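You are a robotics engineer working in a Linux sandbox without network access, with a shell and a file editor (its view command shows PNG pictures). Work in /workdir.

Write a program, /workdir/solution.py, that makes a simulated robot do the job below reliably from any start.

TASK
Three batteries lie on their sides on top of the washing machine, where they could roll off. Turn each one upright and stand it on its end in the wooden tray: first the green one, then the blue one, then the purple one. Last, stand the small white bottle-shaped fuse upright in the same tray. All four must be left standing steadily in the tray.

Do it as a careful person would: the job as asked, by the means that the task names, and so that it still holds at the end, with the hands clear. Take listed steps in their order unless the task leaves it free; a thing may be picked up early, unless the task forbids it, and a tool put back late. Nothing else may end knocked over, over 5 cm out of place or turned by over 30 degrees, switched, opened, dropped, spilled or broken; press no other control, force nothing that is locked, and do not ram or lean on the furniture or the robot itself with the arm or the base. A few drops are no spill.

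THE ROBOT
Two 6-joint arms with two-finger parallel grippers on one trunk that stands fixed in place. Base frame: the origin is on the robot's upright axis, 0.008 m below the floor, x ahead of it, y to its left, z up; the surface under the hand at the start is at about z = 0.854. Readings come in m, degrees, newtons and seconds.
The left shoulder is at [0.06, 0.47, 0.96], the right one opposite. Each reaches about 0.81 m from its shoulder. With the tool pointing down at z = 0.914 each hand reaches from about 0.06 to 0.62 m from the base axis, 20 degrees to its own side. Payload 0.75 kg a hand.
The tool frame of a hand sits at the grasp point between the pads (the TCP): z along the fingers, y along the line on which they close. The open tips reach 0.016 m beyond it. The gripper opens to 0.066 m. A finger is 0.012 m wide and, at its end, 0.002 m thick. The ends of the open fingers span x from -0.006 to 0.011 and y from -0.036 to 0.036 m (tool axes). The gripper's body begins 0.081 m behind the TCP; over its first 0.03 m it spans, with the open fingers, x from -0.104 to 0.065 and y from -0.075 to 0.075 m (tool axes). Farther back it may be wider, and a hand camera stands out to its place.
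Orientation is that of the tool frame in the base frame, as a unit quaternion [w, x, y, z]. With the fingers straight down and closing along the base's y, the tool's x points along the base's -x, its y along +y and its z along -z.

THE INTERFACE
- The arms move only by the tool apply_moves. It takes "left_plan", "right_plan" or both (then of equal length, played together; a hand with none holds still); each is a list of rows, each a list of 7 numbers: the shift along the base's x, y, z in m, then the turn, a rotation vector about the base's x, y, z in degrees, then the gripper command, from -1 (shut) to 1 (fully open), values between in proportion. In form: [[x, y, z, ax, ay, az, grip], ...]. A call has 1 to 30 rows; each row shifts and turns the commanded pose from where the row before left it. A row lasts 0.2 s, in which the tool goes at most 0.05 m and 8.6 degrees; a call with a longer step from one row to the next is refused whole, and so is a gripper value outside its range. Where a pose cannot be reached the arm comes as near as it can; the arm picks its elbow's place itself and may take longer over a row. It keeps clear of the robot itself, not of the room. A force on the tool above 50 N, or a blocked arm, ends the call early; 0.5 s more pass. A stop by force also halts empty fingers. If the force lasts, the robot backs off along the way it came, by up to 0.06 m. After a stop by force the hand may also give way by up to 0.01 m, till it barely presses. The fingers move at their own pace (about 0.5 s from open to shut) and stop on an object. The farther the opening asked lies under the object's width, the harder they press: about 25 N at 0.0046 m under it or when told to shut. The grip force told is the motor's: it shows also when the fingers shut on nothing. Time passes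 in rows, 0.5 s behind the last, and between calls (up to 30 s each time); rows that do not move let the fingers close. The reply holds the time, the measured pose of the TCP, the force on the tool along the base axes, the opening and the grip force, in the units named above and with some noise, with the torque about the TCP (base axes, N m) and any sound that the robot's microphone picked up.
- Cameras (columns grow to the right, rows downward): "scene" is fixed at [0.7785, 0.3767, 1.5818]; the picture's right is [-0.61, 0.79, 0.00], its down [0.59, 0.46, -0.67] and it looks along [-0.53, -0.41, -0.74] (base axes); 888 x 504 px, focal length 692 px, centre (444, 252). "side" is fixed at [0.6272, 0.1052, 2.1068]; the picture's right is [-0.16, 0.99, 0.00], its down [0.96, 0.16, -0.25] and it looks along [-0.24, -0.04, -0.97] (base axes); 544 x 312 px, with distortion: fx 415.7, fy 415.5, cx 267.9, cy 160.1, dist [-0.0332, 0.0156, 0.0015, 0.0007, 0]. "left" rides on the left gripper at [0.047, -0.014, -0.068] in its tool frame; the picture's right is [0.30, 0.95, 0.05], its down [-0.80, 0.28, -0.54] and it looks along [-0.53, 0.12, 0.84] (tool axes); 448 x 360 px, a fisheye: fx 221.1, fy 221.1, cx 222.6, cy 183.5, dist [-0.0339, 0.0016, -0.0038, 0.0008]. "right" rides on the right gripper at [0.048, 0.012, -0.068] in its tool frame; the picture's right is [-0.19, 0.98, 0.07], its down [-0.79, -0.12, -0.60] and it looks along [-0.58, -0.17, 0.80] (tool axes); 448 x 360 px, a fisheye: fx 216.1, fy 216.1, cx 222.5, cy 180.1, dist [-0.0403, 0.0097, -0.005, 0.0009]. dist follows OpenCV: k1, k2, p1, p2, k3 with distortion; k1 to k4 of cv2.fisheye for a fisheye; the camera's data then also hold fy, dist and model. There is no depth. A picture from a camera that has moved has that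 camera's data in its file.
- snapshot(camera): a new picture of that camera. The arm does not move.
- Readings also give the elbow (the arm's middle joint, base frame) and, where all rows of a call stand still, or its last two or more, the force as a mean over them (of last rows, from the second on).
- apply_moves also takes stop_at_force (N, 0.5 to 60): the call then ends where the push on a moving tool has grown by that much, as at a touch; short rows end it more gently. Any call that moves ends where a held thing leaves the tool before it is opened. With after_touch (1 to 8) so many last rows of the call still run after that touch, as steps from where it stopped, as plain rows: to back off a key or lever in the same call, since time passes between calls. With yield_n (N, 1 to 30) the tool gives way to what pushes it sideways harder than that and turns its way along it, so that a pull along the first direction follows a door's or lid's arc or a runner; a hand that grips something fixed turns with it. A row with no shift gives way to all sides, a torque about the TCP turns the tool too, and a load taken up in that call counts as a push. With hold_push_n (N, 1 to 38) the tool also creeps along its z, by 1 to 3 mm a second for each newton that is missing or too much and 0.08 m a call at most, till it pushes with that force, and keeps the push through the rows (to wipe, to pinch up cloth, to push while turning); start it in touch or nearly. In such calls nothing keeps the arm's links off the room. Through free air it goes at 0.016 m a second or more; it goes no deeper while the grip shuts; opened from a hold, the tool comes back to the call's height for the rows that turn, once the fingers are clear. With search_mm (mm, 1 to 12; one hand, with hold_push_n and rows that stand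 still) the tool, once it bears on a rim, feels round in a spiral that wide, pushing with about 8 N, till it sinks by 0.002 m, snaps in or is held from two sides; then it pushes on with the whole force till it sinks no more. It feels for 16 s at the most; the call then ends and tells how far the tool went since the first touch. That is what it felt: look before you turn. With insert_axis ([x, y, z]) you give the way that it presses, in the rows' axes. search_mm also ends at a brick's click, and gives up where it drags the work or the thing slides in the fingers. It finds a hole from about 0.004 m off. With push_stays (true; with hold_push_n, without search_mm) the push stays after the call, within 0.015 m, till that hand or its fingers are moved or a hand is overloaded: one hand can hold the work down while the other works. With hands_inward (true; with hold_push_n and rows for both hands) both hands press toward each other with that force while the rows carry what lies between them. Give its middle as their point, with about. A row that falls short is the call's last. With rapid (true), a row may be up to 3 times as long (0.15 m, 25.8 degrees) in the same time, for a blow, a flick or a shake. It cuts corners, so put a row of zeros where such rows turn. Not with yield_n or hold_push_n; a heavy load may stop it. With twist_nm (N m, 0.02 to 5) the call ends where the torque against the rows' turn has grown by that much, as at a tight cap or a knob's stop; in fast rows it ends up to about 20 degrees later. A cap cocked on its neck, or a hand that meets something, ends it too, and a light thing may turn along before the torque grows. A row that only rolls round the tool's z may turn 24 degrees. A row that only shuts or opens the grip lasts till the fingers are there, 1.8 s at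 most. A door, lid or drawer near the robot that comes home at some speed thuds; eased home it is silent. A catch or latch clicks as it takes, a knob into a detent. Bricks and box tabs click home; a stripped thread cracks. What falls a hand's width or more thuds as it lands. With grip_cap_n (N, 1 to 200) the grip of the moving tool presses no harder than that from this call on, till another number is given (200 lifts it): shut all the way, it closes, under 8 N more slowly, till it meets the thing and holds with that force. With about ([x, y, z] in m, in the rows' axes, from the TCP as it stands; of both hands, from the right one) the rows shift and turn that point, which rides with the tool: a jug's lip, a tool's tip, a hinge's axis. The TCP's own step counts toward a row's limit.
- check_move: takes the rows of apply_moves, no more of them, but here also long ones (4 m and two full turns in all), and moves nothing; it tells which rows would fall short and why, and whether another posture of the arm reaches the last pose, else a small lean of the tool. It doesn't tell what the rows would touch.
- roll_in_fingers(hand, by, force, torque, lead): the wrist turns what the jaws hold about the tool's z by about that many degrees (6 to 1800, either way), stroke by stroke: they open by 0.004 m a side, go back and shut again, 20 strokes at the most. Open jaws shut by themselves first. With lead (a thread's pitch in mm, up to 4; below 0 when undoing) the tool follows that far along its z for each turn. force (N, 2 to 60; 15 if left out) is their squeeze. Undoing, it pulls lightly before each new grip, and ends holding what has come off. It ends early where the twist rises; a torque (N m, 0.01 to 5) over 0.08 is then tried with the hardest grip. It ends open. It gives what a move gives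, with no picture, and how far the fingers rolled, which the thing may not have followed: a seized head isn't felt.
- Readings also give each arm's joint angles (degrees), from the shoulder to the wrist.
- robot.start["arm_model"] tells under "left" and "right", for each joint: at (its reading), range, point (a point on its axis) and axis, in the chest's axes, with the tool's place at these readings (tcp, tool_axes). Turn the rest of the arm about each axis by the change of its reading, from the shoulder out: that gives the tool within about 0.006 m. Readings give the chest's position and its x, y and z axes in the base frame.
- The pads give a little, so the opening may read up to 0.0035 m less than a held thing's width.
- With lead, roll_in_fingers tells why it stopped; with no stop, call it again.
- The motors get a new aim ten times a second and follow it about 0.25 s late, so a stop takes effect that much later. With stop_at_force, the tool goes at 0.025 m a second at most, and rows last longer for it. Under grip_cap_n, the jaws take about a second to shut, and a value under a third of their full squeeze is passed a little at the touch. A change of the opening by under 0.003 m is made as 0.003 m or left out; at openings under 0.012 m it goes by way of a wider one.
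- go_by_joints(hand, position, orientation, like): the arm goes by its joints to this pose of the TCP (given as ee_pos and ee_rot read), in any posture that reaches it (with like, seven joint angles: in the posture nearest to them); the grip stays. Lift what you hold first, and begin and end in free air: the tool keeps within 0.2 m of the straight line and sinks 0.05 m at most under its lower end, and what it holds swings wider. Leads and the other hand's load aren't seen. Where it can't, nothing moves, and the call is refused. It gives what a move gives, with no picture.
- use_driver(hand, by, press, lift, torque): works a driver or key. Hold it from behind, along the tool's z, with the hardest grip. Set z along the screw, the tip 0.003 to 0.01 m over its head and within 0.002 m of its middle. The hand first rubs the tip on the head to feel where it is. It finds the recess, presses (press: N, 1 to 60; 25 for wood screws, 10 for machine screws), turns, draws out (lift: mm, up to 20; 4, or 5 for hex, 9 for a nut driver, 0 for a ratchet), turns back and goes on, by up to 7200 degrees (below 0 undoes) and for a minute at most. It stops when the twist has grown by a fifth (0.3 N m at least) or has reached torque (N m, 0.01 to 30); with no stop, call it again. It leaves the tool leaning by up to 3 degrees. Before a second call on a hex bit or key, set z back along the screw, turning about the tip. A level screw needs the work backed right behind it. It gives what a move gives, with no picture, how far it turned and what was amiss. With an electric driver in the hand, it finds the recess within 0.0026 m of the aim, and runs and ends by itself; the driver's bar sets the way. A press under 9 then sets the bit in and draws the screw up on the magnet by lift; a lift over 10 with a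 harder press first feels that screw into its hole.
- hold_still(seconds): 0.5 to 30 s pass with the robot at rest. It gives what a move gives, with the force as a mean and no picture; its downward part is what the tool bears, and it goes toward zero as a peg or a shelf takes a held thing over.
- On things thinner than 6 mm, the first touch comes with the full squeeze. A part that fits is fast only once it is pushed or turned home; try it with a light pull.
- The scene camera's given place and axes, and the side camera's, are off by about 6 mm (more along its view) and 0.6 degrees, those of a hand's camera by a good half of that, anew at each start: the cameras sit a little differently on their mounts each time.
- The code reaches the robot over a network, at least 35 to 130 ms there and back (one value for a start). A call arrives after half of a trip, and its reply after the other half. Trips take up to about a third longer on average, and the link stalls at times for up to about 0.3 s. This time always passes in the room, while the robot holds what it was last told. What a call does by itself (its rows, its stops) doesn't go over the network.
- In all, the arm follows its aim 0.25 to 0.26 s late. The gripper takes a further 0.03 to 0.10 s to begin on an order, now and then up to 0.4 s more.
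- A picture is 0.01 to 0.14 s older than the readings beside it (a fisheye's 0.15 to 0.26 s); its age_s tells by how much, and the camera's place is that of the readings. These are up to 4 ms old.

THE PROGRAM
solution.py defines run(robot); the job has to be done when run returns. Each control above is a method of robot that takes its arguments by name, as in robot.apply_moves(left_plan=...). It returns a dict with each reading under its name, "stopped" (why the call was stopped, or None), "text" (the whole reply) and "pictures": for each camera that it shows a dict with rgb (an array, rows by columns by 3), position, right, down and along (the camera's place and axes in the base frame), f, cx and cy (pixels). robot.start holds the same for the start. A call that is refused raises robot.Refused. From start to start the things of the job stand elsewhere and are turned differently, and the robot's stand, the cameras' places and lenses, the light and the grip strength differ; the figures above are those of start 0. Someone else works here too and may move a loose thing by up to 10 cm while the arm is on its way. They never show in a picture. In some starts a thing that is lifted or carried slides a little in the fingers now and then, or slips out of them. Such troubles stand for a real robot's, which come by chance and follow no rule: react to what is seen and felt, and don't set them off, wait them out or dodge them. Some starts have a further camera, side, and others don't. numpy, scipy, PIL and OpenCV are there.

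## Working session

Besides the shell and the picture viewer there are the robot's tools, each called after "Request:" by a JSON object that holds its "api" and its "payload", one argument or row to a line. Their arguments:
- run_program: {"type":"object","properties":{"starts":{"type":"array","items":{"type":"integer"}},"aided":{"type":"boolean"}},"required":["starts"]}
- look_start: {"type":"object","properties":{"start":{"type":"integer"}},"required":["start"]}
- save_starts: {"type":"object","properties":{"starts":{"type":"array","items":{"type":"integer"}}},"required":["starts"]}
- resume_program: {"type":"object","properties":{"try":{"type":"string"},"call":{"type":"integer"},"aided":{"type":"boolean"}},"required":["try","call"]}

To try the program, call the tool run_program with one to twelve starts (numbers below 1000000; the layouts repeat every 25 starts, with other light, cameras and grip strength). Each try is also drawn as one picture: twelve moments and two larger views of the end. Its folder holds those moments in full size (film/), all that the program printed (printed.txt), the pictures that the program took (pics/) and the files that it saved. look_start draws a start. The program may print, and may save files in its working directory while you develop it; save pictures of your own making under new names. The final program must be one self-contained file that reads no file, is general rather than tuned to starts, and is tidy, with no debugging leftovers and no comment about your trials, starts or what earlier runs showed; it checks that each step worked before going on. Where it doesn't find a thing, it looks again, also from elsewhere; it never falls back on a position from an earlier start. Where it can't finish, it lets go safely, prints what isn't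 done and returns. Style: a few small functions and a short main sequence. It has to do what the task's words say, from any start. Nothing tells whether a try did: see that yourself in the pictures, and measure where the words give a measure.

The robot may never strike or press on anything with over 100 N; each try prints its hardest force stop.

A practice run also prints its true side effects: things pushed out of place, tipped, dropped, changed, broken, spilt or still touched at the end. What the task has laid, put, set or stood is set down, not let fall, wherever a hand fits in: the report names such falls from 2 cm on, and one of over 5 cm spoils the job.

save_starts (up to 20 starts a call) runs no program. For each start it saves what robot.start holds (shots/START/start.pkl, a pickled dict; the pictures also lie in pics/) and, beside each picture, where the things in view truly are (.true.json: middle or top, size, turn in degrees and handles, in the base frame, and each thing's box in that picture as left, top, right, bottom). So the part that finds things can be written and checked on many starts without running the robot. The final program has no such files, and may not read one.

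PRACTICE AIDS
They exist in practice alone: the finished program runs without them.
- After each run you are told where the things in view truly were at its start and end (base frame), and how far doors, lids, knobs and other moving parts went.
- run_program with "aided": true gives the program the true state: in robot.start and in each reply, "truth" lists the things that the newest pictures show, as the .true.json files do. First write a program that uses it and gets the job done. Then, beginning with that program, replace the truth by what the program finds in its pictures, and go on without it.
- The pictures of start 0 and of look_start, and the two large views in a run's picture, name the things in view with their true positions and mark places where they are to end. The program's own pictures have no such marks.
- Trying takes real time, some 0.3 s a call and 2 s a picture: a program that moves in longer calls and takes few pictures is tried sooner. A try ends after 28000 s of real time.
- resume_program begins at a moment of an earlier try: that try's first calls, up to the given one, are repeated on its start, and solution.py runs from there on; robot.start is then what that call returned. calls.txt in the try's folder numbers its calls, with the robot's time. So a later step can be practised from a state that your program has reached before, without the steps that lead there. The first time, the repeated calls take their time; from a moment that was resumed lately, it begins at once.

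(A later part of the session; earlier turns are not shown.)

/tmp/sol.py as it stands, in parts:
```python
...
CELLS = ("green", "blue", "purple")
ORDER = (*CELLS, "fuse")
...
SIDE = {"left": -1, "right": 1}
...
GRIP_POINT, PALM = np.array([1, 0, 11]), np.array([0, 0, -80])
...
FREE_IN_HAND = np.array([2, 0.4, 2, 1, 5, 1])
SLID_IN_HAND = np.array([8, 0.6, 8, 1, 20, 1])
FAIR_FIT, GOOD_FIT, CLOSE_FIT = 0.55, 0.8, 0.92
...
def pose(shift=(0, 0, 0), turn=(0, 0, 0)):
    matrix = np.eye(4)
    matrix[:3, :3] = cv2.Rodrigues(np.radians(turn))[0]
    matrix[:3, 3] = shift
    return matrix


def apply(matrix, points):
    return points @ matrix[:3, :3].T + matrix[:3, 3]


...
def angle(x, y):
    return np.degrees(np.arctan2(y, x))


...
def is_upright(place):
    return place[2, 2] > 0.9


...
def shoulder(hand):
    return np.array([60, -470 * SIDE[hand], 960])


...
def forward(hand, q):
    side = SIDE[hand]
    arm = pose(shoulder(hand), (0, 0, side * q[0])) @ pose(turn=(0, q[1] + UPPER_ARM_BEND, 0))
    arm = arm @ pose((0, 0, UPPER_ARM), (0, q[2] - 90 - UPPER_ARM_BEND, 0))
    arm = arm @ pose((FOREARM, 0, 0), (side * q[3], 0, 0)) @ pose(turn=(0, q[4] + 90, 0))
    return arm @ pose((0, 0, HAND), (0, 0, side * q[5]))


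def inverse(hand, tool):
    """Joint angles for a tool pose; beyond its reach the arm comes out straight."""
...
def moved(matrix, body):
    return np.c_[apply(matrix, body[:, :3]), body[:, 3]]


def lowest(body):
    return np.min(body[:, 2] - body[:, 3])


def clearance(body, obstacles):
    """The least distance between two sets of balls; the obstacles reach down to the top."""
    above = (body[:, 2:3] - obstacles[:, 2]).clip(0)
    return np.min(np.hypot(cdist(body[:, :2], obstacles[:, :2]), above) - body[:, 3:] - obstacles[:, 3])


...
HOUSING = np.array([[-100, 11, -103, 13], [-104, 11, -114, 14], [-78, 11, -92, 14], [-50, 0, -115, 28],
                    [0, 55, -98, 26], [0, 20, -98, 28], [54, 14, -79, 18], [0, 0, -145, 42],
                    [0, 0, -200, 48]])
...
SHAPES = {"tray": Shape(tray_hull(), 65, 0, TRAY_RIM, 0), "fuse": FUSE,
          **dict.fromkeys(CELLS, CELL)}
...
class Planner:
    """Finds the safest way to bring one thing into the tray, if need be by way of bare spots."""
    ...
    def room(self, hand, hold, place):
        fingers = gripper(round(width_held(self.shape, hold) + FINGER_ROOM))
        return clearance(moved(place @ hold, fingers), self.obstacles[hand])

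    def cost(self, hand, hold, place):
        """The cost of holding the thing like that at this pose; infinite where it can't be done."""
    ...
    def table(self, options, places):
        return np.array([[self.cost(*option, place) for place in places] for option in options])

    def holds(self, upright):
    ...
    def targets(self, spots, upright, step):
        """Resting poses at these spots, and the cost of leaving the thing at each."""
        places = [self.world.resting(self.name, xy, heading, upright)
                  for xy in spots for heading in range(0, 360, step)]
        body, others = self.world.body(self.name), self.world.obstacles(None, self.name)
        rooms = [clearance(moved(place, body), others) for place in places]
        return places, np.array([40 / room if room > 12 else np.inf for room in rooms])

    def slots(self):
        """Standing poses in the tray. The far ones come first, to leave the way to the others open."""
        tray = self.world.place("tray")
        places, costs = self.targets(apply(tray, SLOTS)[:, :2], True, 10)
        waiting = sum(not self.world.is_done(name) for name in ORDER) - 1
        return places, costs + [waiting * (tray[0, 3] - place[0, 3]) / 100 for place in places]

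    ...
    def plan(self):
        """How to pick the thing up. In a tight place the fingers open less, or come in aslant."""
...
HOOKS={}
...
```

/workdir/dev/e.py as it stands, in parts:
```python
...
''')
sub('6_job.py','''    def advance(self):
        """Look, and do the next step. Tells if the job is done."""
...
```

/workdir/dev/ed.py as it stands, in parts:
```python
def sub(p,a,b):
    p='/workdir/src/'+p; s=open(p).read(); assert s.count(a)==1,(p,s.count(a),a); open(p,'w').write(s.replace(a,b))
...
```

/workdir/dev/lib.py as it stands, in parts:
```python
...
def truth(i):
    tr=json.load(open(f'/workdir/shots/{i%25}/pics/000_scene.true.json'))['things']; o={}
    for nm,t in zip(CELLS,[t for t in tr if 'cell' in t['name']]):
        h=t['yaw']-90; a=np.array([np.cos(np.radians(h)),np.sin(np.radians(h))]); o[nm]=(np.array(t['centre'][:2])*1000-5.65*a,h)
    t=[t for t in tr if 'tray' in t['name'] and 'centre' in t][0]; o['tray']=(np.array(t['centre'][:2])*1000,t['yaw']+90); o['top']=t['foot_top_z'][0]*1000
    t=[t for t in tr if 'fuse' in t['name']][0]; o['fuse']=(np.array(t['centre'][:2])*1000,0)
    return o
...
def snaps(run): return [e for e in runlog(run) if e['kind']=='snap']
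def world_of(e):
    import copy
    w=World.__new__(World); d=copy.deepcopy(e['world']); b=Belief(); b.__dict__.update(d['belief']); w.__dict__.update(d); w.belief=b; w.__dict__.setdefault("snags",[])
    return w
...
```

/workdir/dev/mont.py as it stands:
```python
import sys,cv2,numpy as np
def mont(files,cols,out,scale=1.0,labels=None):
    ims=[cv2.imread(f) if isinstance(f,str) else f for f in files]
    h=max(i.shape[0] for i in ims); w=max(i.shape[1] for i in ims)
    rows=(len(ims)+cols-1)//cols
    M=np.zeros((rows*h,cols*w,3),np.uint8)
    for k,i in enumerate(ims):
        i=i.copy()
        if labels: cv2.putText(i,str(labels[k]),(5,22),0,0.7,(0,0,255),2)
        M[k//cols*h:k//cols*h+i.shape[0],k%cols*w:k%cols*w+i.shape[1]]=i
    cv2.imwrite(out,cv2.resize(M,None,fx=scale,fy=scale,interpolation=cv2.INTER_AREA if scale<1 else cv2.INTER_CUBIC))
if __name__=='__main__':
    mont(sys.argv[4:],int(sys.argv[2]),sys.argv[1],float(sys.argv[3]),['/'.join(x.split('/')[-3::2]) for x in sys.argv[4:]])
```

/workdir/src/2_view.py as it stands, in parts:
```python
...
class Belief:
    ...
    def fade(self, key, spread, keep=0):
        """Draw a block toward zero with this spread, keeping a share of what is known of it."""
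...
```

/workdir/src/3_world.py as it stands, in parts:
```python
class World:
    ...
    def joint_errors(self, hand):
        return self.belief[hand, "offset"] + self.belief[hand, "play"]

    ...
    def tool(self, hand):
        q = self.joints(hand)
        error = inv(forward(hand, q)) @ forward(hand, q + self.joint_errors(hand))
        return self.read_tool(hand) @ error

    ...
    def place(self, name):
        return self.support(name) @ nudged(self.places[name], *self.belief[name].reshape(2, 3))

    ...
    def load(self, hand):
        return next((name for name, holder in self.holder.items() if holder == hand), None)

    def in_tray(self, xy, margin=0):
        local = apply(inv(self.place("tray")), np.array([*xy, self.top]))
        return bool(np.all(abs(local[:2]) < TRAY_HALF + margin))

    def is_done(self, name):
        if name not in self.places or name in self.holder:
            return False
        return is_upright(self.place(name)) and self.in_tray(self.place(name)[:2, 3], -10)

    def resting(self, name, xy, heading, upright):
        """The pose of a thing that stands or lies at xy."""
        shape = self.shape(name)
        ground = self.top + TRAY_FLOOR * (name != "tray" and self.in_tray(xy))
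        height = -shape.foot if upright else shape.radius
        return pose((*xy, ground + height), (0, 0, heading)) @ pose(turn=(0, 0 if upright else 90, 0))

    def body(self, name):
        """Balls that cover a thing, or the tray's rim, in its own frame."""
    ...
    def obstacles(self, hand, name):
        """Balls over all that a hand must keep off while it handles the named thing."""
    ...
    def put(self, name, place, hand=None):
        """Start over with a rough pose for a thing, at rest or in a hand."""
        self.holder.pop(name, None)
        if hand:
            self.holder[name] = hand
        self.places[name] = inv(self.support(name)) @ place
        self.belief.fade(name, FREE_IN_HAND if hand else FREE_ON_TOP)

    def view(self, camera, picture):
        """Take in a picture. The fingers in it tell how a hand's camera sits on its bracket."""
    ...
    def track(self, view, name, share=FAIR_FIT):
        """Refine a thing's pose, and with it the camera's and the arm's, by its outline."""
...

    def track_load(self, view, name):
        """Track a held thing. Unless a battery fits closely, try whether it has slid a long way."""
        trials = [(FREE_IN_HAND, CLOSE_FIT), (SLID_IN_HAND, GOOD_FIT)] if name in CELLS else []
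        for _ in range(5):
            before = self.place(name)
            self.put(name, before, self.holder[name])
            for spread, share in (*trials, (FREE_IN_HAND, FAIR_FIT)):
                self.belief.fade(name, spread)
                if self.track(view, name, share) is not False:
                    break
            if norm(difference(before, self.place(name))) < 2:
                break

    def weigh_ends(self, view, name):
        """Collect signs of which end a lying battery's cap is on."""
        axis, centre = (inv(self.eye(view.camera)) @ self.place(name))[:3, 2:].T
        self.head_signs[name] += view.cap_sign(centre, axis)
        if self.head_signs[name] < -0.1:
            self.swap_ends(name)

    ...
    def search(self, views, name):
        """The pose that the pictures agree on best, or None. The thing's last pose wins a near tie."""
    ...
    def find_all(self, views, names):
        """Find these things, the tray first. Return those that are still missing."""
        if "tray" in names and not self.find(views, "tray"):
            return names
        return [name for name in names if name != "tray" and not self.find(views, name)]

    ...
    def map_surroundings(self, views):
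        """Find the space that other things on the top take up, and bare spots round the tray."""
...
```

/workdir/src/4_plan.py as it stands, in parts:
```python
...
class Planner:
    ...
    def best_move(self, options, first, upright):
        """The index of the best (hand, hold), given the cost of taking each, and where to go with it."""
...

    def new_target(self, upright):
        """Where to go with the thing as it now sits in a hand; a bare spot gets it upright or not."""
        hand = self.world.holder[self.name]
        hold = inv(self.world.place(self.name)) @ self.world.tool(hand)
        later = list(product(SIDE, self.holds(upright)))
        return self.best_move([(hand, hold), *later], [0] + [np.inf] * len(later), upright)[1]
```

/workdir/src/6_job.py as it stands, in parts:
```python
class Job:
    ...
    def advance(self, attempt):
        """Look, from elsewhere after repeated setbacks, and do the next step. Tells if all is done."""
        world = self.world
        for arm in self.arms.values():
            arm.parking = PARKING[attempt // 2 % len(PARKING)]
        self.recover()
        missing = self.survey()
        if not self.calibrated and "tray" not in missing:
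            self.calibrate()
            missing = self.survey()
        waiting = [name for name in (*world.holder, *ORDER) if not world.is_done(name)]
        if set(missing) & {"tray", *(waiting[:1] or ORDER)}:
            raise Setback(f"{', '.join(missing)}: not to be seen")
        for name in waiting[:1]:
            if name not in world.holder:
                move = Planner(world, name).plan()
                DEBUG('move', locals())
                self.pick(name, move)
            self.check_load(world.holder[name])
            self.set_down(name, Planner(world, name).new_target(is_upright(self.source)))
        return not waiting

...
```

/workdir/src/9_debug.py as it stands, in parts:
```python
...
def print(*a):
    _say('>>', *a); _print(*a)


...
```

```bash
cd /workdir/dev && python3 replay.py 023_start303 303; grep -v "travel\|settle\|offsets" ../runs/023_start303/trace.txt | awk '/MOVE green/{f=1} f' | grep "MOVE\|SURVEY\|in hand\|>>" | cut -c1-250
```

```text
Setback - blue: isn't where it was seen before
Setback - purple: no hand can bring it to the tray
diverged ('/workdir/runs/023_start303/pics/188_scene.png', 'left')
MOVE green right cost 14 tilt -0 -> [466.0 -198.0] open 27
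    in hand [-8.6 0.4 9.5] pivot -91.8 skew 0.9 gap 13.3 at [491.3 -193.4 851.2] tilt 88.4
    in hand [-8.5 0.3 9.0] pivot -92.1 skew 0.8 gap 13.3 at [465.7 -199.8 888.2] tilt 85.8 tra 61/63
    in hand [-8.5 0.3 9.1] pivot -91.8 skew 0.9 gap 13.3 at [464.6 -199.0 864.4] tilt 89.0 tra 53/57
SURVEY top 844.8 tray [658.6 -82.8] 160U s0.0 green [465.3 -197.8] 150 s8.3 blue [460.4 16.2] -2 s1.7 purple [509.2 184.7] 74 s4.9 fuse [622.5 -184.5] 111U s0.0 missing [] clutter 82 spots 62
MOVE green right cost 10 tilt -42 -> [649.0 -111.0]T open 27
    in hand [10.9 -0.1 21.1] pivot -132.6 skew 0.1 gap 13.3 at [465.1 -197.7 850.6] tilt 89.4
    in hand [10.9 -0.1 21.4] pivot -132.7 skew 0.1 gap 13.3 at [648.3 -109.5 925.2] tilt 2.8 tra 97/113
    in hand [10.7 -0.0 21.6] pivot -132.2 skew 0.0 gap 13.3 at [649.4 -109.9 881.2] tilt 0.4 tra 104/114
SURVEY top 844.8 tray [658.2 -83.5] 160U s0.0 green [648.1 -112.2] 104U s9.6 blue [460.0 15.8] -2 s2.0 purple [509.2 184.2] 73 s6.3 fuse [622.2 -185.1] 110U s0.0 missing [] clutter 88 spots 64
MOVE blue right cost 15 tilt 33 -> [466.0 -198.0] open 27
>> Setback - blue: isn't where it was seen before
SURVEY top 844.8 tray [658.0 -83.5] 160U s0.0 green [647.9 -112.4] 106U s9.6 blue [500.1 64.2] 77 s1.1 purple [509.0 184.1] 73 s7.7 fuse [622.1 -185.1] 115U s0.0 missing [] clutter 87 spots 65
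MOVE blue left cost 14 tilt -30 -> [612.0 -35.0]T open 27
    in hand [14.8 -0.1 18.7] pivot -119.7 skew -0.2 gap 13.3 at [498.7 63.2 851.8] tilt 90.1
    in hand [14.7 0.0 19.1] pivot -121.3 skew -0.3 gap 13.3 at [612.3 -33.9 925.5] tilt 1.8 tra 100/119
    in hand [14.6 0.1 19.3] pivot -121.3 skew -0.3 gap 13.3 at [611.8 -35.4 877.6] tilt 0.5 tra 127/157
SURVEY top 844.4 tray [658.7 -84.6] 160U s0.0 green [648.6 -113.4] 121U s9.6 blue [609.8 -37.0] 131U s3.1 purple [510.0 183.2] 73 s9.2 fuse [622.6 -186.0] 111U s0.0 missing [] clutter 78 spots 62
MOVE purple left cost 15 tilt -42 -> [502.0 18.0] open 27
    in hand [12.2 0.7 20.4] pivot -133.9 skew -0.2 gap 13.4 at [508.4 182.6 852.0] tilt 88.0
>> Setback - purple: no hand can bring it to the tray
SURVEY top 844.3 tray [658.9 -84.5] 160U s0.0 green [648.5 -113.7] 112U s9.6 blue [610.0 -36.9] 116U s3.1 purple [509.4 180.6] 72 s10.8 fuse [622.6 -186.3] 113U s0.0 missing [] clutter 85 spots 58
    in hand [10.4 0.5 23.4] pivot -133.9 skew -0.2 gap 13.4 at [509.4 179.9 876.6] tilt 88.1
```

```bash
cd /workdir/dev && grep -n "^#\|MOVE\|>>" ../runs/023_start303/trace.txt | tail -22 | cut -c1-150 && cat > t50.py <<'EOF'
from lib import *
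S=snaps('023_start303')
idx=[i for i,e in enumerate(S) if e['where']=='check_load']
print(idx)
for i in idx[-2:]:
    w=world_of(S[i]); v=w.view('left',S[i]['picture']); w.track_load(v,'purple')
    P=Planner(w,'purple'); hand='left'; hold=inv(w.place('purple'))@w.tool(hand)
    places,rest=P.slots()
    print('slots', [(p[:2,3].round(),round(r,1)) for p,r in list(zip(places,rest))[::36]])
    opts=list(product(SIDE,P.holds(False)))
    T=P.table(opts,places)+rest
    for k in np.argsort(T.min(1))[:8]:
        j=T[k].argmin(); t=places[j]@opts[k][1]
        print(opts[k][0],k%43,'cost %.1f'%T[k,j],places[j][:2,3],inverse(opts[k][0],t)-w.joint_errors(opts[k][0]),'room %.1f'%P.room(*opts[k],places[j]))
    spots,r2=P.targets(w.bare_spots,False,30)
    c=np.array([P.cost(hand,hold,p) for p in spots])
    print('held: feasible spots',np.isfinite(c).sum(),'with rest',np.isfinite(c+r2).sum(),'direct',np.isfinite(P.table([(hand,hold)],places)+rest).sum())
    t=spots[0]@hold; print('housing low',lowest(moved(t,HOUSING))-w.top)
    print('src q',inverse(hand,w.tool(hand))-w.joint_errors(hand))
EOF
python3 t50.py
```

```text
103:#54 t=137 left pick/pick blu 45/48(+1.3+1.0)
105:#55 t=142 left check_load blu 30/30
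108:#56 t=146 left set_down/check_load blu 29/30
110:#57 t=147 scene set_down/check_others
111:#58 t=148 side set_down/check_others
112:#59 t=152 left set_down/check_load blu 18/18
116:#60 t=162 scene survey
117:#61 t=163 side survey
118:#62 t=164 left survey fin 32/33 fin 32/36
119:#63 t=165 right survey fin 32/34 tra 153/160 tra 153/160 tra 152/160 tra 101/109 gre 40/48 gre 5/48 gre 29/48 gre 24/31 blu 37/48 blu 0/48 blu 15/
122:MOVE purple left cost 15 tilt -42 -> [502.0 18.0] open 27
124:#64 t=167 left pick/pick fin 32/33 fin 28/32
125:#65 t=168 scene pick/pick/check_others
126:#66 t=169 side pick/pick/check_others pur 40/48(+1.5+1.0)
127:#67 t=174 left pick/pick pur 28/40(+0.4+1.0)
129:#68 t=178 left check_load pur 25/31 pur 25/30 pur 25/31 pur 24/30
131:>> Setback - purple: no hand can bring it to the tray
132:#69 t=181 scene survey
133:#70 t=182 side survey
134:#71 t=183 left survey
135:#72 t=184 right survey fin 32/34 tra 155/160 tra 153/160 tra 100/109 gre 40/48 gre 0/48 gre 23/30 blu 37/48 blu 0/48 blu 27/39 fus 41/48 fus 34/48
138:#73 t=185 left check_load pur 26/31 pur 27/31 pur 27/31 pur 27/31
[22, 35, 55, 68, 73]
slots [(array([725.0, -77.0]), np.float64(1.3)), (array([705.0, -133.0]), np.float64(1.6)), (array([669.0, -56.0]), np.float64(1.9)), (array([649.0, -113.0]), np.float64(inf)), (array([612.0, -36.0]), np.float64(inf)), (array([592.0, -93.0]), np.float64(2.7))]
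right 2 cost 7.9 [592.2 -92.6] [ 25.7  43.5  68.0  52.0  39.8 -77.2] room 12.5
right 1 cost 8.0 [592.2 -92.6] [ 25.2  43.2  70.4  58.4  38.4 -83.5] room 12.2
right 0 cost 8.1 [592.2 -92.6] [ 24.7  43.0  72.5  65.1  37.5 -90.0] room 11.8
right 23 cost 8.2 [592.2 -92.6] [ 23.7  43.1  76.0  78.5  37.6 -103.0] room 11.7
right 13 cost 12.7 [592.2 -92.6] [ 23.7  44.2  76.2  79.9  37.3 -104.8] room 4.0
left 0 cost inf [725.4 -76.8] [ 46.8  75.6  10.5 -42.8  61.7  57.6] room -2.0
left 2 cost inf [725.4 -76.8] [ 46.0  74.4  10.5 -36.2  65.4  53.2] room 1.2
left 1 cost inf [725.4 -76.8] [ 46.4  75.0  10.5 -39.4  63.5  55.3] room -0.9
held: feasible spots 0 with rest 0 direct 0
housing low 5.21370126150498
src q [ 14.6  42.7  73.5  46.0  73.7  69.0]
slots [(array([725.0, -77.0]), np.float64(1.3)), (array([705.0, -133.0]), np.float64(1.6)), (array([669.0, -56.0]), np.float64(1.9)), (array([649.0, -113.0]), np.float64(inf)), (array([613.0, -36.0]), np.float64(inf)), (array([592.0, -92.0]), np.float64(2.7))]
right 2 cost 7.9 [592.3 -92.5] [ 25.8  43.6  67.9  52.0  39.8 -77.2] room 12.5
right 1 cost 8.0 [592.3 -92.5] [ 25.2  43.2  70.3  58.4  38.4 -83.4] room 12.2
right 0 cost 8.1 [592.3 -92.5] [ 24.7  43.1  72.4  65.1  37.5 -89.9] room 11.8
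right 23 cost 8.2 [592.3 -92.5] [ 23.7  43.2  76.0  78.4  37.6 -102.9] room 11.7
right 13 cost 12.7 [592.3 -92.5] [ 23.7  44.2  76.1  79.8  37.3 -104.7] room 4.0
left 0 cost inf [725.5 -76.6] [ 46.8  75.6  10.5 -42.8  61.7  57.5] room -1.9
left 2 cost inf [725.5 -76.6] [ 46.0  74.4  10.5 -36.2  65.4  53.2] room 1.2
left 1 cost inf [725.5 -76.6] [ 46.4  75.0  10.5 -39.4  63.5  55.3] room -0.9
held: feasible spots 67 with rest 67 direct 0
housing low 8.62387768604674
src q [ 14.8  41.0  70.9  45.0  77.3  72.4]
```

```bash
cd /workdir && ls runs/023_start303/pics/*left.png | tail -28 | xargs -n1 basename | tr '\n' ' '; cat > dev/t51.py <<'EOF'
from lib import *
fs=[f for f in sorted(glob.glob('/workdir/runs/023_start303/pics/*left.png')) if int(os.path.basename(f)[:3])>=178][:12]
ims=[cv2.resize(cv2.imread(f)[60:260,130:330],None,fx=1.6,fy=1.6,interpolation=cv2.INTER_CUBIC) for f in fs]
mont(ims,4,'/workdir/pics/a.png',1,[os.path.basename(f)[:3] for f in fs])
EOF
cd dev && python3 t51.py
```

```text
116_left.png 127_left.png 130_left.png 137_left.png 142_left.png 146_left.png 152_left.png 164_left.png 167_left.png 174_left.png 178_left.png 183_left.png 185_left.png 190_left.png 192_left.png 196_left.png 199_left.png 201_left.png 205_left.png 207_left.png 210_left.png 212_left.png 216_left.png 218_left.png 221_left.png 223_left.png 226_left.png 231_left.png 
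```

View /workdir/pics/a.png

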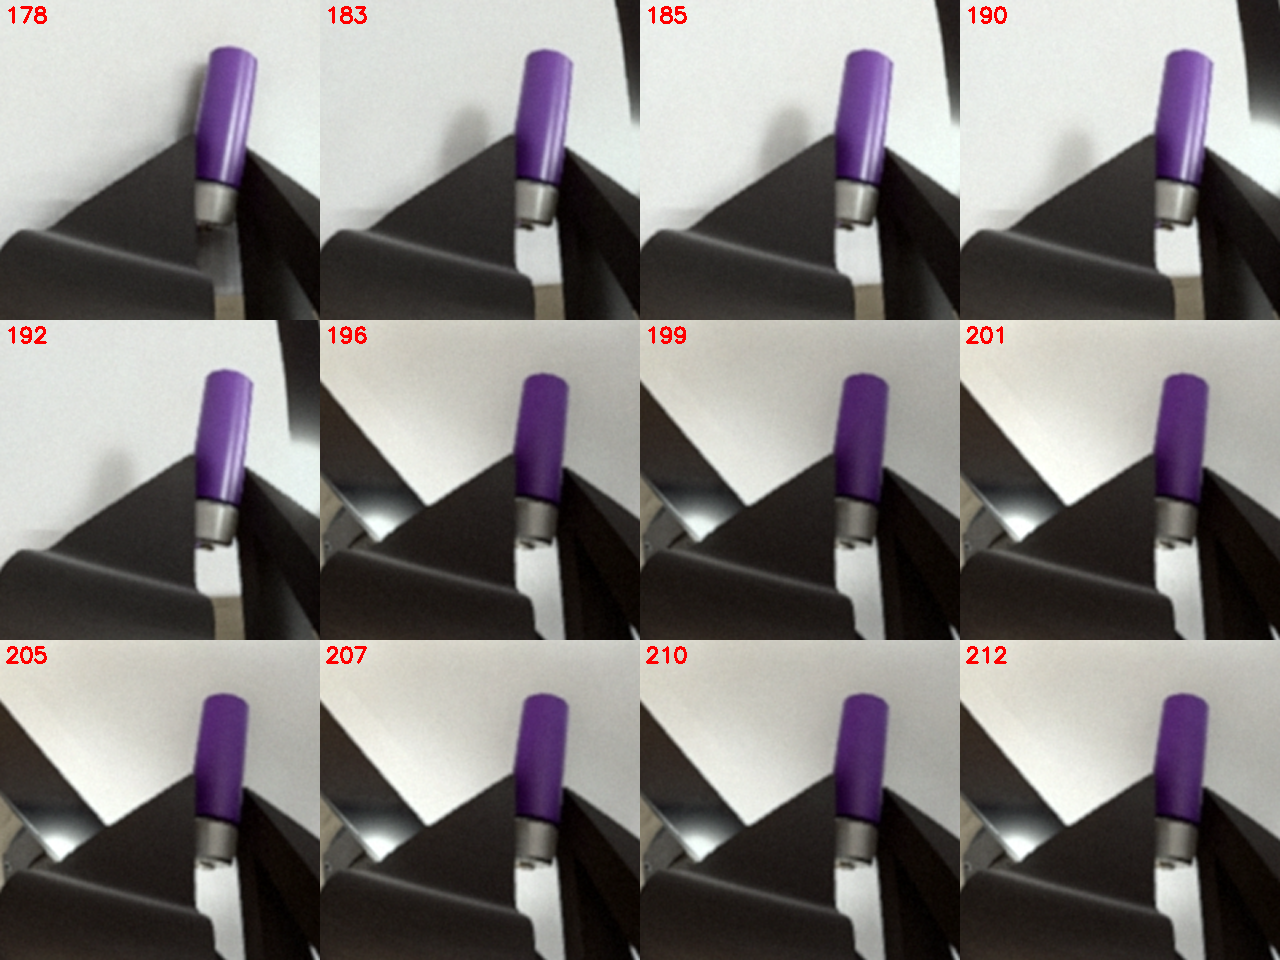

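```bash
cd /workdir/dev && cat > t52.py <<'EOF'
# collect in-hand sequences from all logs
from lib import *
import re
seqs=[]
for f in sorted(glob.glob('/workdir/runs/0[12]*_*/log.pkl')):
    run=f.split('/')[-2]
    if int(run[:3])<12: continue
    try: S=snaps(run)
    except Exception as ex: print(run,ex); continue
    tr=open(f'/workdir/runs/{run}/trace.txt').read().split('\n')
    early={}; n=None; lastload=None
    for l in tr:
        if l.startswith('#'):
            n=int(l.split()[0][1:])
            if 'check_load' in l: lastload=n
        if l.strip().startswith('early'): early[lastload]=float(l.split()[1])
    cur=None
    for i,e in enumerate(S):
        h=e['world']['holder']
        if not h: cur=None; continue
        if 'check_load' not in e['where']: continue
        name=list(h)[0]
        if 1000*e['world']['reading'][f'{h[name]}_finger_gap']<5: cur=None; continue
        if cur is None: cur=dict(run=run,name=name,hand=h[name],snaps=[],idx=[],early=None); seqs.append(cur)
        e.pop('truth',None)
        cur['snaps'].append(e); cur['idx'].append(i); cur['early']=early.get(i)
pickle.dump(seqs,open('/tmp/seqs.pkl','wb')); print(len(seqs))
EOF
time python3 t52.py && cat > t53.py <<'EOF'
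from lib import *
seqs=pickle.load(open('/tmp/seqs.pkl','rb'))
last={}
def hook(l): last['s']=l['good'].sum()/max(1,l['shown'].sum()); last['n']=l['shown'].sum()
sol.HOOKS['fit']=hook
rows=[]
for s in seqs:
    name,hand=s['name'],s['hand']
    if name=='fuse': continue
    for i,e in zip(s['idx'],s['snaps']):
        w=world_of(e); v=w.view(hand,e['picture']); import copy
        out=[]
        for spread in (FREE_IN_HAND,SLID_IN_HAND):
            u=copy.deepcopy(w); b=u.place(name); u.put(name,b,hand); u.belief.fade(name,spread); r=u.track(v,name,0)
            d=norm(moved(u.place(name),u.body(name))-moved(b,u.body(name)),axis=1).max()
            out+=[last['s'],last['n'],d,u.belief[name][4]]
        rows.append((s['run'],i,name,*out))
pickle.dump(rows,open('/tmp/rows.pkl','wb'))
print(len(rows))
for r in rows:
    if r[3]<.92 and r[9]>3 or r[5]>3.5: print('%s %d %s narrow %.2f/%d d%.1f p%.0f | wide %.2f/%d d%.1f p%.0f'%r)
EOF
time python3 t53.py
```

```text
318
752
012_start100 22 green narrow 0.90/20 d0.5 p-1 | wide 1.00/20 d4.2 p-10
012_start107 23 green narrow 0.63/19 d4.5 p7 | wide 0.93/14 d7.4 p10
012_start107 26 green narrow 0.72/18 d4.0 p-6 | wide 0.94/18 d6.5 p-10
013_start27 73 purple narrow 0.88/33 d1.2 p1 | wide 0.89/35 d4.4 p1
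013_start34 43 blue narrow 0.88/16 d1.5 p-1 | wide 0.94/17 d4.9 p-14
013_start37 22 green narrow 0.86/28 d0.8 p-1 | wide 0.62/32 d19.7 p31
015_start109 35 blue narrow 0.81/21 d1.9 p1 | wide 0.90/21 d5.1 p-5
015_start113 35 blue narrow 0.56/16 d0.8 p-0 | wide 0.52/21 d3.5 p2
015_start118 48 purple narrow 0.77/26 d2.1 p2 | wide 0.80/25 d4.5 p4
015_start119 26 green narrow 0.92/12 d0.0 p0 | wide 1.00/14 d3.6 p-3
015_start120 62 purple narrow 0.85/27 d1.9 p-4 | wide 0.93/29 d3.4 p-8
016_start48 31 green narrow 0.90/40 d1.2 p1 | wide 0.85/40 d3.1 p-0
016_start48 59 blue narrow 1.00/19 d5.7 p9 | wide 1.00/19 d6.2 p10
017_start45 58 purple narrow 0.85/26 d1.5 p-2 | wide 0.88/26 d3.3 p-5
018_start203 36 green narrow 0.07/27 d0.4 p-0 | wide 1.00/29 d18.8 p-24
021_start215 30 green narrow 0.58/26 d4.3 p-1 | wide 1.00/30 d13.8 p-20
021_start216 36 blue narrow 0.81/16 d5.0 p8 | wide 0.76/17 d5.6 p9
023_start303 73 purple narrow 0.84/31 d2.5 p-2 | wide 0.87/31 d3.6 p-0
real	0m25.689s
user	0m23.136s
sys	0m2.499s

real	2m37.765s
user	2m36.679s
sys	0m0.560s
```

```bash
cd /workdir/dev && cat > t54.py <<'EOF'
from lib import *
import copy
seqs=pickle.load(open('/tmp/seqs.pkl','rb'))
part=int(sys.argv[1])
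# add the long 303 sequence
s=[s for s in seqs if s['run']=='023_start303' and s['name']=='purple'][0]
for f in sorted(glob.glob('/workdir/runs/023_start303/pics/*left.png')):
    n=int(os.path.basename(f)[:3])
    if n in (192,196,201,207,212,218,223):
        p=json.load(open(f[:-3]+'json')); p['rgb']=cv2.imread(f)[...,::-1].copy(); s['snaps'].append(dict(s['snaps'][0],picture=p)); s['idx'].append(n)
def anchored(self,view,name):
    trials=(FREE_IN_HAND,GOOD_FIT),(SLID_IN_HAND,CLOSE_FIT),(FREE_IN_HAND,FAIR_FIT),(SLID_IN_HAND,GOOD_FIT)
    used=''
    for _ in range(5):
        for k,(spread,share) in enumerate(trials):
            self.belief.fade(name,spread)
            r=self.track(view,name,share)
            if r is not False: break
        used+=str(k) if r else 'x'
        if norm(self.belief[name])<6: break
        self.put(name,self.place(name),self.holder[name])
    return used
def desc(w,name,hand):
    p=inv(w.tool(hand))@w.place(name); return np.array([p[0,3],p[2,3],angle(p[2,2],p[0,2])])
out=[]
for s in seqs[part::2]:
    name,hand=s['name'],s['hand']; anchor=None; line=[]; 
    for e in s['snaps']:
        w=world_of(e); v=w.view(hand,e['picture'])
        if anchor is None: g=desc(w,name,hand); prev=inv(w.tool(hand))@w.place(name); grasp=prev
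        else: w.places[name]=anchor
        u=anchored(w,v,name); anchor=w.places[name]; now=inv(w.tool(hand))@w.place(name)
        d=norm(moved(now,w.body(name))-moved(prev,w.body(name)),axis=1).max(); prev=now
        line.append((u,desc(w,name,hand)-g,d))
    out.append(dict(run=s['run'],name=name,idx=s['idx'],line=line,early=s['early'],now=now,grasp=grasp,tool=w.tool(hand)))
pickle.dump(out,open(f'/tmp/anch{part}.pkl','wb'))
EOF
(OMP_NUM_THREADS=1 python3 t54.py 0 & sleep 4; OMP_NUM_THREADS=1 python3 t54.py 1; wait); cat > t55.py <<'EOF'
from lib import *
import re
out=pickle.load(open('/tmp/anch0.pkl','rb'))+pickle.load(open('/tmp/anch1.pkl','rb'))
E=[]
for o in sorted(out,key=lambda o:o['run']):
    if any(set(u)&set('13') or len(u)>1 or d>5 for u,_,d in o['line']) or '303' in o['run'] and o['name']=='purple':
        print(o['run'],o['name'],o['idx'][0],' '.join('%s(%.0f,%.0f,%.0f|%.0f)'%(u,*x,d) for u,x,d in o['line']),o['early'])
    if o['early'] is not None and '023' not in o['run'] and '018' not in o['run']:
        tr=open(f"/workdir/runs/{o['run']}/trace.txt").read().split('\n')
        k=[i for i,l in enumerate(tr) if l.startswith('#%d '%o['idx'][-1])][0]
        m=re.search(r'in hand \[(.*?)\] pivot (\S+) skew (\S+)',tr[k+1]); p=np.array(list(map(float,m[1].split()))); pv=np.radians(float(m[2]))
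        if abs(float(m[3]))>20: continue
        ax=np.array([np.sin(pv),0,np.cos(pv)]); up=is_upright(o['tool']@o['now']); foot=SHAPES[o['name']].foot*up
        z0=apply(o['tool'],p+foot*ax)[2]; true=z0-o['early']
        E.append((o['name']=='fuse',up,o['early'],apply(o['tool']@o['now'],np.array([0,0,foot]))[2]-true,apply(o['tool']@o['grasp'],np.array([0,0,foot]))[2]-true))
E=np.array(E,float)
for f,u in((0,1),(0,0),(1,1)):
    X=E[(E[:,0]==f)&(E[:,1]==u)][:,2:]; print('fuse' if f else 'cell',u,len(X),'mean',X.mean(0),'sd',X.std(0),'max',abs(X).max(0))
EOF
python3 t55.py
```

```text
012_start104 blue 35 0(0,1,-2|1) 0(0,1,-1|0) 1(-0,2,-3|2) 0.1
012_start107 green 22 x(0,0,0|0) 10(1,3,11|8) 10(-1,1,1|7) -0.0
013_start26 fuse 96 0(1,0,-2|1) 30(-8,9,0|13) x(-8,9,0|0) 2.6
013_start31 fuse 117 0(-0,0,-1|0) 0(-1,2,-3|2) 22(-6,-1,3|7) 7.7
016_start48 blue 58 0(-1,1,-0|1) 00(0,3,10|6) 0(0,3,10|0) -0.2
018_start203 green 35 0(0,1,0|1) 10(-7,13,-23|18) None
021_start215 green 29 0(0,0,-1|0) 10(-4,9,-21|14) 0(-4,9,-21|0) 0(-2,9,-18|3) 0(-2,9,-19|0) 2.5
021_start216 blue 35 0(-0,0,-1|1) 00(1,2,9|6) 0(0,2,9|0) -0.8
023_start303 purple 68 0(1,-0,-1|1) 0(-0,1,-4|2) 0(-0,1,-4|0) 00(-2,3,-8|3) 0(-2,3,-8|0) 0(-2,3,-8|0) 0(-2,3,-8|0) 0(-2,3,-8|0) 0(-2,3,-8|0) None
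cell 1 176 mean [  0.4   0.7   1.2] sd [  0.8   0.9   1.3] max [  4.9   5.0   9.3]
cell 0 49 mean [ -0.2   0.1   0.6] sd [  0.9   1.1   1.4] max [  3.0   3.8   5.8]
fuse 1 60 mean [  0.5   0.8   0.6] sd [  1.4   1.5   1.2] max [  7.7   7.5   3.9]
```

```bash
cd /workdir/dev && cat ed.py && python3 - <<'EOF'
from ed import *
s=open('/workdir/src/3_world.py').read()
a=s.index('    def track_load'); b=s.index('    def weigh_ends')
s=s[:a]+'''    def track_load(self, view, name):
        """Track a held thing. A battery is taken to have slid far only where that fits much better."""
        trials = [(FREE_IN_HAND, FAIR_FIT)]
        if name in CELLS:
            trials = [(FREE_IN_HAND, GOOD_FIT), (SLID_IN_HAND, CLOSE_FIT),
                      (FREE_IN_HAND, FAIR_FIT), (SLID_IN_HAND, GOOD_FIT)]
        for _ in range(5):
            for spread, share in trials:
                self.belief.fade(name, spread)
                if self.track(view, name, share) is not False:
                    break
            if norm(self.belief[name]) < 6:
                break
            self.put(name, self.place(name), self.holder[name])

'''+s[b:]
open('/workdir/src/3_world.py','w').write(s)
s=open('/workdir/src/4_plan.py').read()
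a=s.index('    def new_target')
s=s[:a]+'''    def target_by_way_of(self, upright):
        hand = self.world.holder[self.name]
        hold = inv(self.world.place(self.name)) @ self.world.tool(hand)
        later = list(product(SIDE, self.holds(upright)))
        return self.best_move([(hand, hold), *later], [0] + [np.inf] * len(later), upright)[1]

    def new_target(self, source):
        """Where to go with the thing as it now sits in a hand.

        A bare spot gets it upright or lying as it was at its source, or else the other way.
        """
        with suppress(Setback):
            return self.target_by_way_of(is_upright(source))
        return self.target_by_way_of(not is_upright(source))


'''
open('/workdir/src/4_plan.py','w').write(s)
sub('6_job.py','new_target(is_upright(self.source))','new_target(self.source)')
EOF
cd /workdir && diff -r keep/src6 src | head -80; ls /tmp/w*.pkl; cat > dev/t56.py <<'EOF'
from lib import *
for i in range(25):
    t=truth(i); print(i,t['tray'][0].round(),round(t['tray'][1]),'dist',[round(norm(t['tray'][0]-shoulder(h)[:2])) for h in SIDE],end=' ;  ' if i%2==0 else '\n')
EOF
cd dev; python3 t56.py
```

```text
def sub(p,a,b):
    p='/workdir/src/'+p; s=open(p).read(); assert s.count(a)==1,(p,s.count(a),a); open(p,'w').write(s.replace(a,b))
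def block(p,a,z,b):
    p='/workdir/src/'+p; s=open(p).read(); i=s.index(a); j=s.index(z,i+1) if z else len(s); open(p,'w').write(s[:i]+b+s[j:])
diff -r keep/src6/3_world.py src/3_world.py
148,149c148,152
<         """Track a held thing. Unless a battery fits closely, try whether it has slid a long way."""
<         trials = [(FREE_IN_HAND, CLOSE_FIT), (SLID_IN_HAND, GOOD_FIT)] if name in CELLS else []
---
>         """Track a held thing. A battery is taken to have slid far only where that fits much better."""
>         trials = [(FREE_IN_HAND, FAIR_FIT)]
>         if name in CELLS:
>             trials = [(FREE_IN_HAND, GOOD_FIT), (SLID_IN_HAND, CLOSE_FIT),
>                       (FREE_IN_HAND, FAIR_FIT), (SLID_IN_HAND, GOOD_FIT)]
151,153c154
<             before = self.place(name)
<             self.put(name, before, self.holder[name])
<             for spread, share in (*trials, (FREE_IN_HAND, FAIR_FIT)):
---
>             for spread, share in trials:
157c158
<             if norm(difference(before, self.place(name))) < 2:
---
>             if norm(self.belief[name]) < 6:
158a160
>             self.put(name, self.place(name), self.holder[name])
diff -r keep/src6/4_plan.py src/4_plan.py
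94,95c94
<     def new_target(self, upright):
<         """Where to go with the thing as it now sits in a hand; a bare spot gets it upright or not."""
---
>     def target_by_way_of(self, upright):
99a99,107
> 
>     def new_target(self, source):
>         """Where to go with the thing as it now sits in a hand.
> 
>         A bare spot gets it upright or lying as it was at its source, or else the other way.
>         """
>         with suppress(Setback):
>             return self.target_by_way_of(is_upright(source))
>         return self.target_by_way_of(not is_upright(source))
diff -r keep/src6/6_job.py src/6_job.py
169c169
<             self.set_down(name, Planner(world, name).new_target(is_upright(self.source)))
---
>             self.set_down(name, Planner(world, name).new_target(self.source))
/tmp/w0.pkl
/tmp/w1.pkl
0 [528.0  64.0] 19 dist [620, 710] ;  1 [547.0  39.0] -19 dist [650, 704]
2 [498.0  43.0] -8 dist [612, 675] ;  3 [660.0 -81.0] -19 dist [815, 715]
4 [538.0   9.0] 6 dist [664, 677] ;  5 [529.0 120.0] -11 dist [585, 754]
6 [538.0  83.0] -7 dist [615, 731] ;  7 [537.0  38.0] 0 dist [644, 697]
8 [543.0  96.0] 16 dist [611, 744] ;  9 [515.0 126.0] 15 dist [570, 750]
10 [545.0 -29.0] -8 dist [696, 656] ;  11 [535.0  75.0] 22 dist [618, 723]
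12 [536.0  61.0] 7 dist [628, 713] ;  13 [608.0  47.0] -2 dist [692, 753]
14 [541.0 -43.0] -1 dist [703, 643] ;  15 [561.0  83.0] -4 dist [633, 746]
16 [548.0  91.0] 15 dist [618, 744] ;  17 [594.0  41.0] -10 dist [685, 739]
18 [574.0 -69.0] 4 dist [745, 652] ;  19 [551.0  36.0] -1 dist [655, 705]
20 [524.0 -13.0] 4 dist [670, 651] ;  21 [527.0  49.0] -2 dist [629, 698]
22 [527.0  57.0] -13 dist [623, 704] ;  23 [571.0 -26.0] 10 dist [712, 677]
24 [567.0  36.0] 16 dist [667, 716] ;  
```

```bash
cd /workdir/dev && cat > t57a.py <<'EOF'
from lib import *
W={}
for f in sorted(glob.glob('/workdir/runs/0[12]*_*/log.pkl')):
    run=f.split('/')[-2]
    if int(run[:3])<12: continue
    S=snaps(run); i=[i for i,e in enumerate(S) if e['where'].startswith('pick')][0]
    j=max(k for k in range(i) if S[k]['camera']=='scene'); k=next(k for k in range(j,i) if S[k]['camera']=='right')
    w=world_of(S[k]); views=[w.view(e['camera'],e['picture']) for e in S[j:k+1]]
    if w.find_all(views,['tray',*ORDER]): continue
    w.map_surroundings(views); W.setdefault(int(run.split('start')[1])%25,[]).append((run,w))
pickle.dump(W,open('/tmp/W.pkl','wb')); print({k:len(v) for k,v in sorted(W.items())})
EOF
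time python3 t57a.py; cat > t57.py <<'EOF'
from lib import *
import copy,time
W=pickle.load(open('/tmp/W.pkl','rb'))
part=int(sys.argv[1]); C={}
sol.HOOKS['plan']=lambda l:C.update(c=l['total'].min())
jobs=[(L,k) for k in range(int(sys.argv[2]),int(sys.argv[3])) for L in ([*sorted(W)] if k%3==0 else [3,13,17,18])]
for L,k in jobs[part::2]:
    rng=np.random.default_rng(L*100+k); run,w=W[L][k%len(W[L])]; w=copy.deepcopy(w); t0=time.time()
    who=ORDER[rng.integers(4)]; log=[]; ok=True
    for name in ORDER:
        if name==who:
            for _ in range(100):
                a,r=rng.uniform(0,6.283),rng.uniform(40,100); p=w.resting(name,w.place(name)[:2,3]+r*np.array([np.cos(a),np.sin(a)]),rng.uniform(0,360),name=='fuse')
                if not w.in_tray(p[:2,3],10) and clearance(moved(p,w.body(name)),w.obstacles(None,name))>10 and cdist([p[:2,3]],w.bare_spots).min()<50: w.put(name,p); log.append('*'); break
        for step in range(6):
            try:
                m=Planner(w,name).plan(); c=C['c']; tool=m.source@m.hold; parked=w.reading
                T=forward(m.hand,inverse(m.hand,tool)-w.joint_errors(m.hand)); r=dict(w.reading)
                r[f'{m.hand}_ee_pos']=list(T[:3,3]/1000); r[f'{m.hand}_ee_rot']=list(np.roll(Rotation.from_matrix(T[:3,:3]).as_quat(),1)); r[f'{m.hand}_joint angles']=list(np.insert(inverse(m.hand,T),2,0)); w.reading=r
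                big=rng.random()<.08 and name!='fuse'
                dev=pose(GRIP_POINT+rng.normal(0,1.3,3)*[1,0,1]+big*np.array([0,0,6]),(0,rng.normal(0,3)+big*rng.choice([-20,20]),0))@pose(-GRIP_POINT)
                src=w.place(name); w.put(name,w.tool(m.hand)@dev@inv(m.hold),m.hand)
                t=Planner(w,name).new_target(src); w.put(name,t); w.reading=parked
                log.append('%s%s%.0f/%.0f%s%s'%(name[0],m.hand[0].upper(),c,C['c'],'!'*big,'T' if w.is_done(name) else 'u' if is_upright(t) else 'l'))
            except Setback as s:
                log.append('FAIL-%s-%s'%(name,'held' if w.holder else 'free')); ok=False; pickle.dump((w,name),open(f'/tmp/fail_{L}_{k}.pkl','wb')); break
            if w.is_done(name): break
        else: log.append('LOOP'); ok=False
        if not ok: break
    print(L,k,' '.join(log),'%.0fs'%(time.time()-t0),flush=True)
EOF
(OMP_NUM_THREADS=1 timeout 1500 python3 t57.py 0 0 9 > /tmp/p0.txt 2>&1 & sleep 4; OMP_NUM_THREADS=1 timeout 1500 python3 t57.py 1 0 9 > /tmp/p1.txt 2>&1 &) ; sleep 300; cat /tmp/p0.txt /tmp/p1.txt
```

```text
{0: 2, 1: 5, 2: 2, 3: 7, 4: 2, 5: 2, 6: 2, 7: 2, 8: 1, 9: 4, 10: 3, 11: 2, 12: 3, 13: 3, 14: 2, 15: 3, 16: 3, 17: 4, 18: 1, 19: 2, 20: 2, 21: 1, 22: 1, 23: 1, 24: 2}
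0 0 gL8/5T bL10/6T pL10/6T * fL12/10T 7s
2 0 * gL8/5T bR9/6T pL9/6T fR10/8T 10s
4 0 gR12/6T bL8/6T pL12/10!l pL8/7T * fR11/10T 30s
6 0 gL14/10!l gL7/5T * bL12/6T pL12/10l pL8/7T fL11/7T 48s
8 0 * gL11/5!T bL8/7T pL12/10l pL8/10!l pL8/8!T fL15/7T 39s
10 0 * gL9/7T bR21/10l bR8/6T pL10/8T fR10/8T 21s
12 0 gL7/5T bL9/6T * pR12/11l pL8/6T fR14/12T 24s
14 0 * gR14/9l gR7/5T bL11/8T pL9/8T fR10/7T 17s
16 0 gL10/5T * bL9/6T pL8/7T fL12/7T 7s
18 0 gL10/8T bL14/13!l bL10/8T pR15/11l pR8/7T * fR11/10T 30s
20 0 * gL8/6T bL8/6!T pR13/10l pR8/6T fR12/9T 23s
22 0 * gL9/5T bL11/6T pR10/8T fL12/8T 8s
24 0 gL8/6T bL11/7T * pL11/8T fR12/10T 7s
13 1 * gR13/13l gL9/7T bL15/7T pL10/8T fR19/15u fL12/10T 23s
1 0 gL12/10l gL7/10l gL7/5T bL10/7T pL10/7T * fR10/8T 43s
3 0 * gR11/9T bR15/13l bR11/9T pL11/10T fR21/13T 18s
5 0 gL13/5T bL9/7T * pL9/6T fL10/7T 7s
7 0 * gL8/5T bL13/6T pL11/10l pL8/6T fL13/9T 23s
9 0 gL8/4!T bL12/10l bL7/5!T * pL11/6T fL11/10T 25s
11 0 gL7/5T * bL10/6T pL8/5!T fL9/7T 7s
13 0 gR13/9T bL14/12l bL9/7T * pL14/8T fR30/26u fL23/21T 26s
15 0 * gL9/6T bL9/6T pL12/7T fL10/8T 7s
17 0 * gL10/7!T bL9/7T pL13/7T fL12/11T 7s
19 0 gL11/10l gL7/5T bR13/7T pL9/7T * fL11/9T 25s
21 0 gL12/6T bR9/7T pL11/9l pL8/6T * fL11/9T 18s
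23 0 gR13/10l gR8/7!T * bL14/12l bL9/7T pL10/8T fR11/9T 36s
3 1 * gR15/12l gR10/9T bR15/13l bR11/9T pL11/15!u pR12/10T fR22/17T 36s
17 1 gL9/7T bL9/8T pL13/8T * fR14/13T 7s
real	2m0.300s
user	1m58.928s
sys	0m1.550s
```

```bash
sleep 570; cat /tmp/p0.txt /tmp/p1.txt | wc -l; cat /tmp/p0.txt /tmp/p1.txt | grep "FAIL\|LOOP\|Error"
```

```text
95
13 3 gR13/10T bL14/12l bL9/8!T * pL9/7T fR30/26u fL23/25u fL23/25u fL23/25u fL23/25u fL23/25u LOOP 34s
```

```bash
while pgrep -f t57.py >/dev/null && [ $((++n)) -lt 50 ]; do sleep 10; [ $(cat /tmp/p0.txt /tmp/p1.txt | wc -l) -ge 99 ] && break; done; cat /tmp/p0.txt /tmp/p1.txt | wc -l; cat /tmp/p0.txt /tmp/p1.txt | grep "FAIL\|LOOP\|Error"; echo; cat /tmp/p0.txt /tmp/p1.txt | grep -E "[LR/][2-9][0-9]" | sort -n
```

```text
99
13 3 gR13/10T bL14/12l bL9/8!T * pL9/7T fR30/26u fL23/25u fL23/25u fL23/25u fL23/25u fL23/25u LOOP 34s

3 0 * gR11/9T bR15/13l bR11/9T pL11/10T fR21/13T 18s
3 1 * gR15/12l gR10/9T bR15/13l bR11/9T pL11/15!u pR12/10T fR22/17T 36s
3 3 gR14/12l gR10/8T * bL19/16l bR12/9T pL14/13u pR9/7T fR20/21u fR19/19T 37s
3 5 gR14/12l gR10/8T * bR15/13l bR11/8T pL11/10T fR20/18T 28s
3 7 gR14/12l gR10/7T bR15/13l bR11/8T pL14/13l pR10/8T * fR20/19T 44s
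3 8 gR13/12l gR10/8T bR15/13l bR11/9T * pL23/18l pL12/10T fR22/23u fR21/19T 51s
10 0 * gL9/7T bR21/10l bR8/6T pL10/8T fR10/8T 21s
10 6 gL9/6T bR21/10l bR8/6T * pL13/11l pL9/7T fR10/8T 32s
13 0 gR13/9T bL14/12l bL9/7T * pL14/8T fR30/26u fL23/21T 26s
13 2 gR13/9T * bL12/7T pL10/8T fR28/25u fL21/23u fL21/23u fL21/23u fL21/20T 17s
13 3 gR13/10T bL14/12l bL9/8!T * pL9/7T fR30/26u fL23/25u fL23/25u fL23/25u fL23/25u fL23/25u LOOP 34s
13 8 gR13/12!l gL8/6T bL10/8T * pL25/15l pL9/8T fR19/15u fL12/10T 34s
```

```bash
cd /workdir/dev && sed -e "s/^jobs=.*/jobs=eval(sys.argv[2])/" -e "s/log.append('%s%s%.0f\/%.0f%s%s'/P=Planner(w,name); hold=m.hold@inv(dev); q=inverse(m.hand,t@hold)-w.joint_errors(m.hand); log.append('\\\\n   at %s room %.1f slack %s'%(apply(inv(w.place('tray')),t[:3,3])[:2],P.room(m.hand,hold,t),np.minimum(q-JOINT_RANGE[0],JOINT_RANGE[1]-q))); log.append('%s%s%.0f\/%.0f%s%s'/" t57.py > t58.py && (OMP_NUM_THREADS=1 python3 t58.py 0 "[(13,0),(3,5)]" > /tmp/q0.txt & sleep 4;  OMP_NUM_THREADS=1 python3 t58.py 1 "[(13,0),(3,5)]" >/tmp/q1.txt; wait); cat /tmp/q0.txt /tmp/q1.txt
```

```text
13 0 
   at [ 60.0  30.0] room 12.2 slack [103.1  17.6  25.2 152.4  15.7 155.1] gR13/9T 
   at [113.5 -146.9] room 55.0 slack [ 91.3  27.2  35.1 163.9  44.9 138.4] bL14/12l 
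   at [  0.0 -30.0] room 14.5 slack [ 86.4  14.2  18.7 121.3  35.1 100.4] bL9/7T * 
   at [ 60.0 -30.0] room 12.8 slack [ 97.7  22.9  45.7  80.3  33.8  57.5] pL14/8T 
   at [181.1  34.8] room 80.9 slack [ 83.9  18.4  28.6 114.8  47.9  81.1] fR30/26u 
   at [-60.0 -30.0] room 1.1 slack [ 85.2   4.2   4.8 120.7  29.1 107.6] fL23/21T 30s
3 5 
   at [146.5 169.8] room 82.6 slack [ 95.5  32.8  46.5 161.9  49.4  53.1] gR14/12l 
   at [  0.0  30.0] room 12.8 slack [ 88.7  19.3  29.8 142.0   8.6 138.4] gR10/8T * 
   at [146.5 169.8] room 70.4 slack [ 80.8  28.4  44.7 131.6  49.9  54.5] bR15/13l 
   at [ 60.0  30.0] room 14.0 slack [ 85.6  20.5  31.6 113.8  27.6  91.7] bR11/8T 
   at [ 60.0 -30.0] room 11.8 slack [102.4   7.1  10.9 157.4   8.1 159.0] pL11/10T 
   at [-60.0  30.0] room 2.0 slack [ 84.4   6.4   5.5 145.3  23.0 140.2] fR20/18T 34s
```

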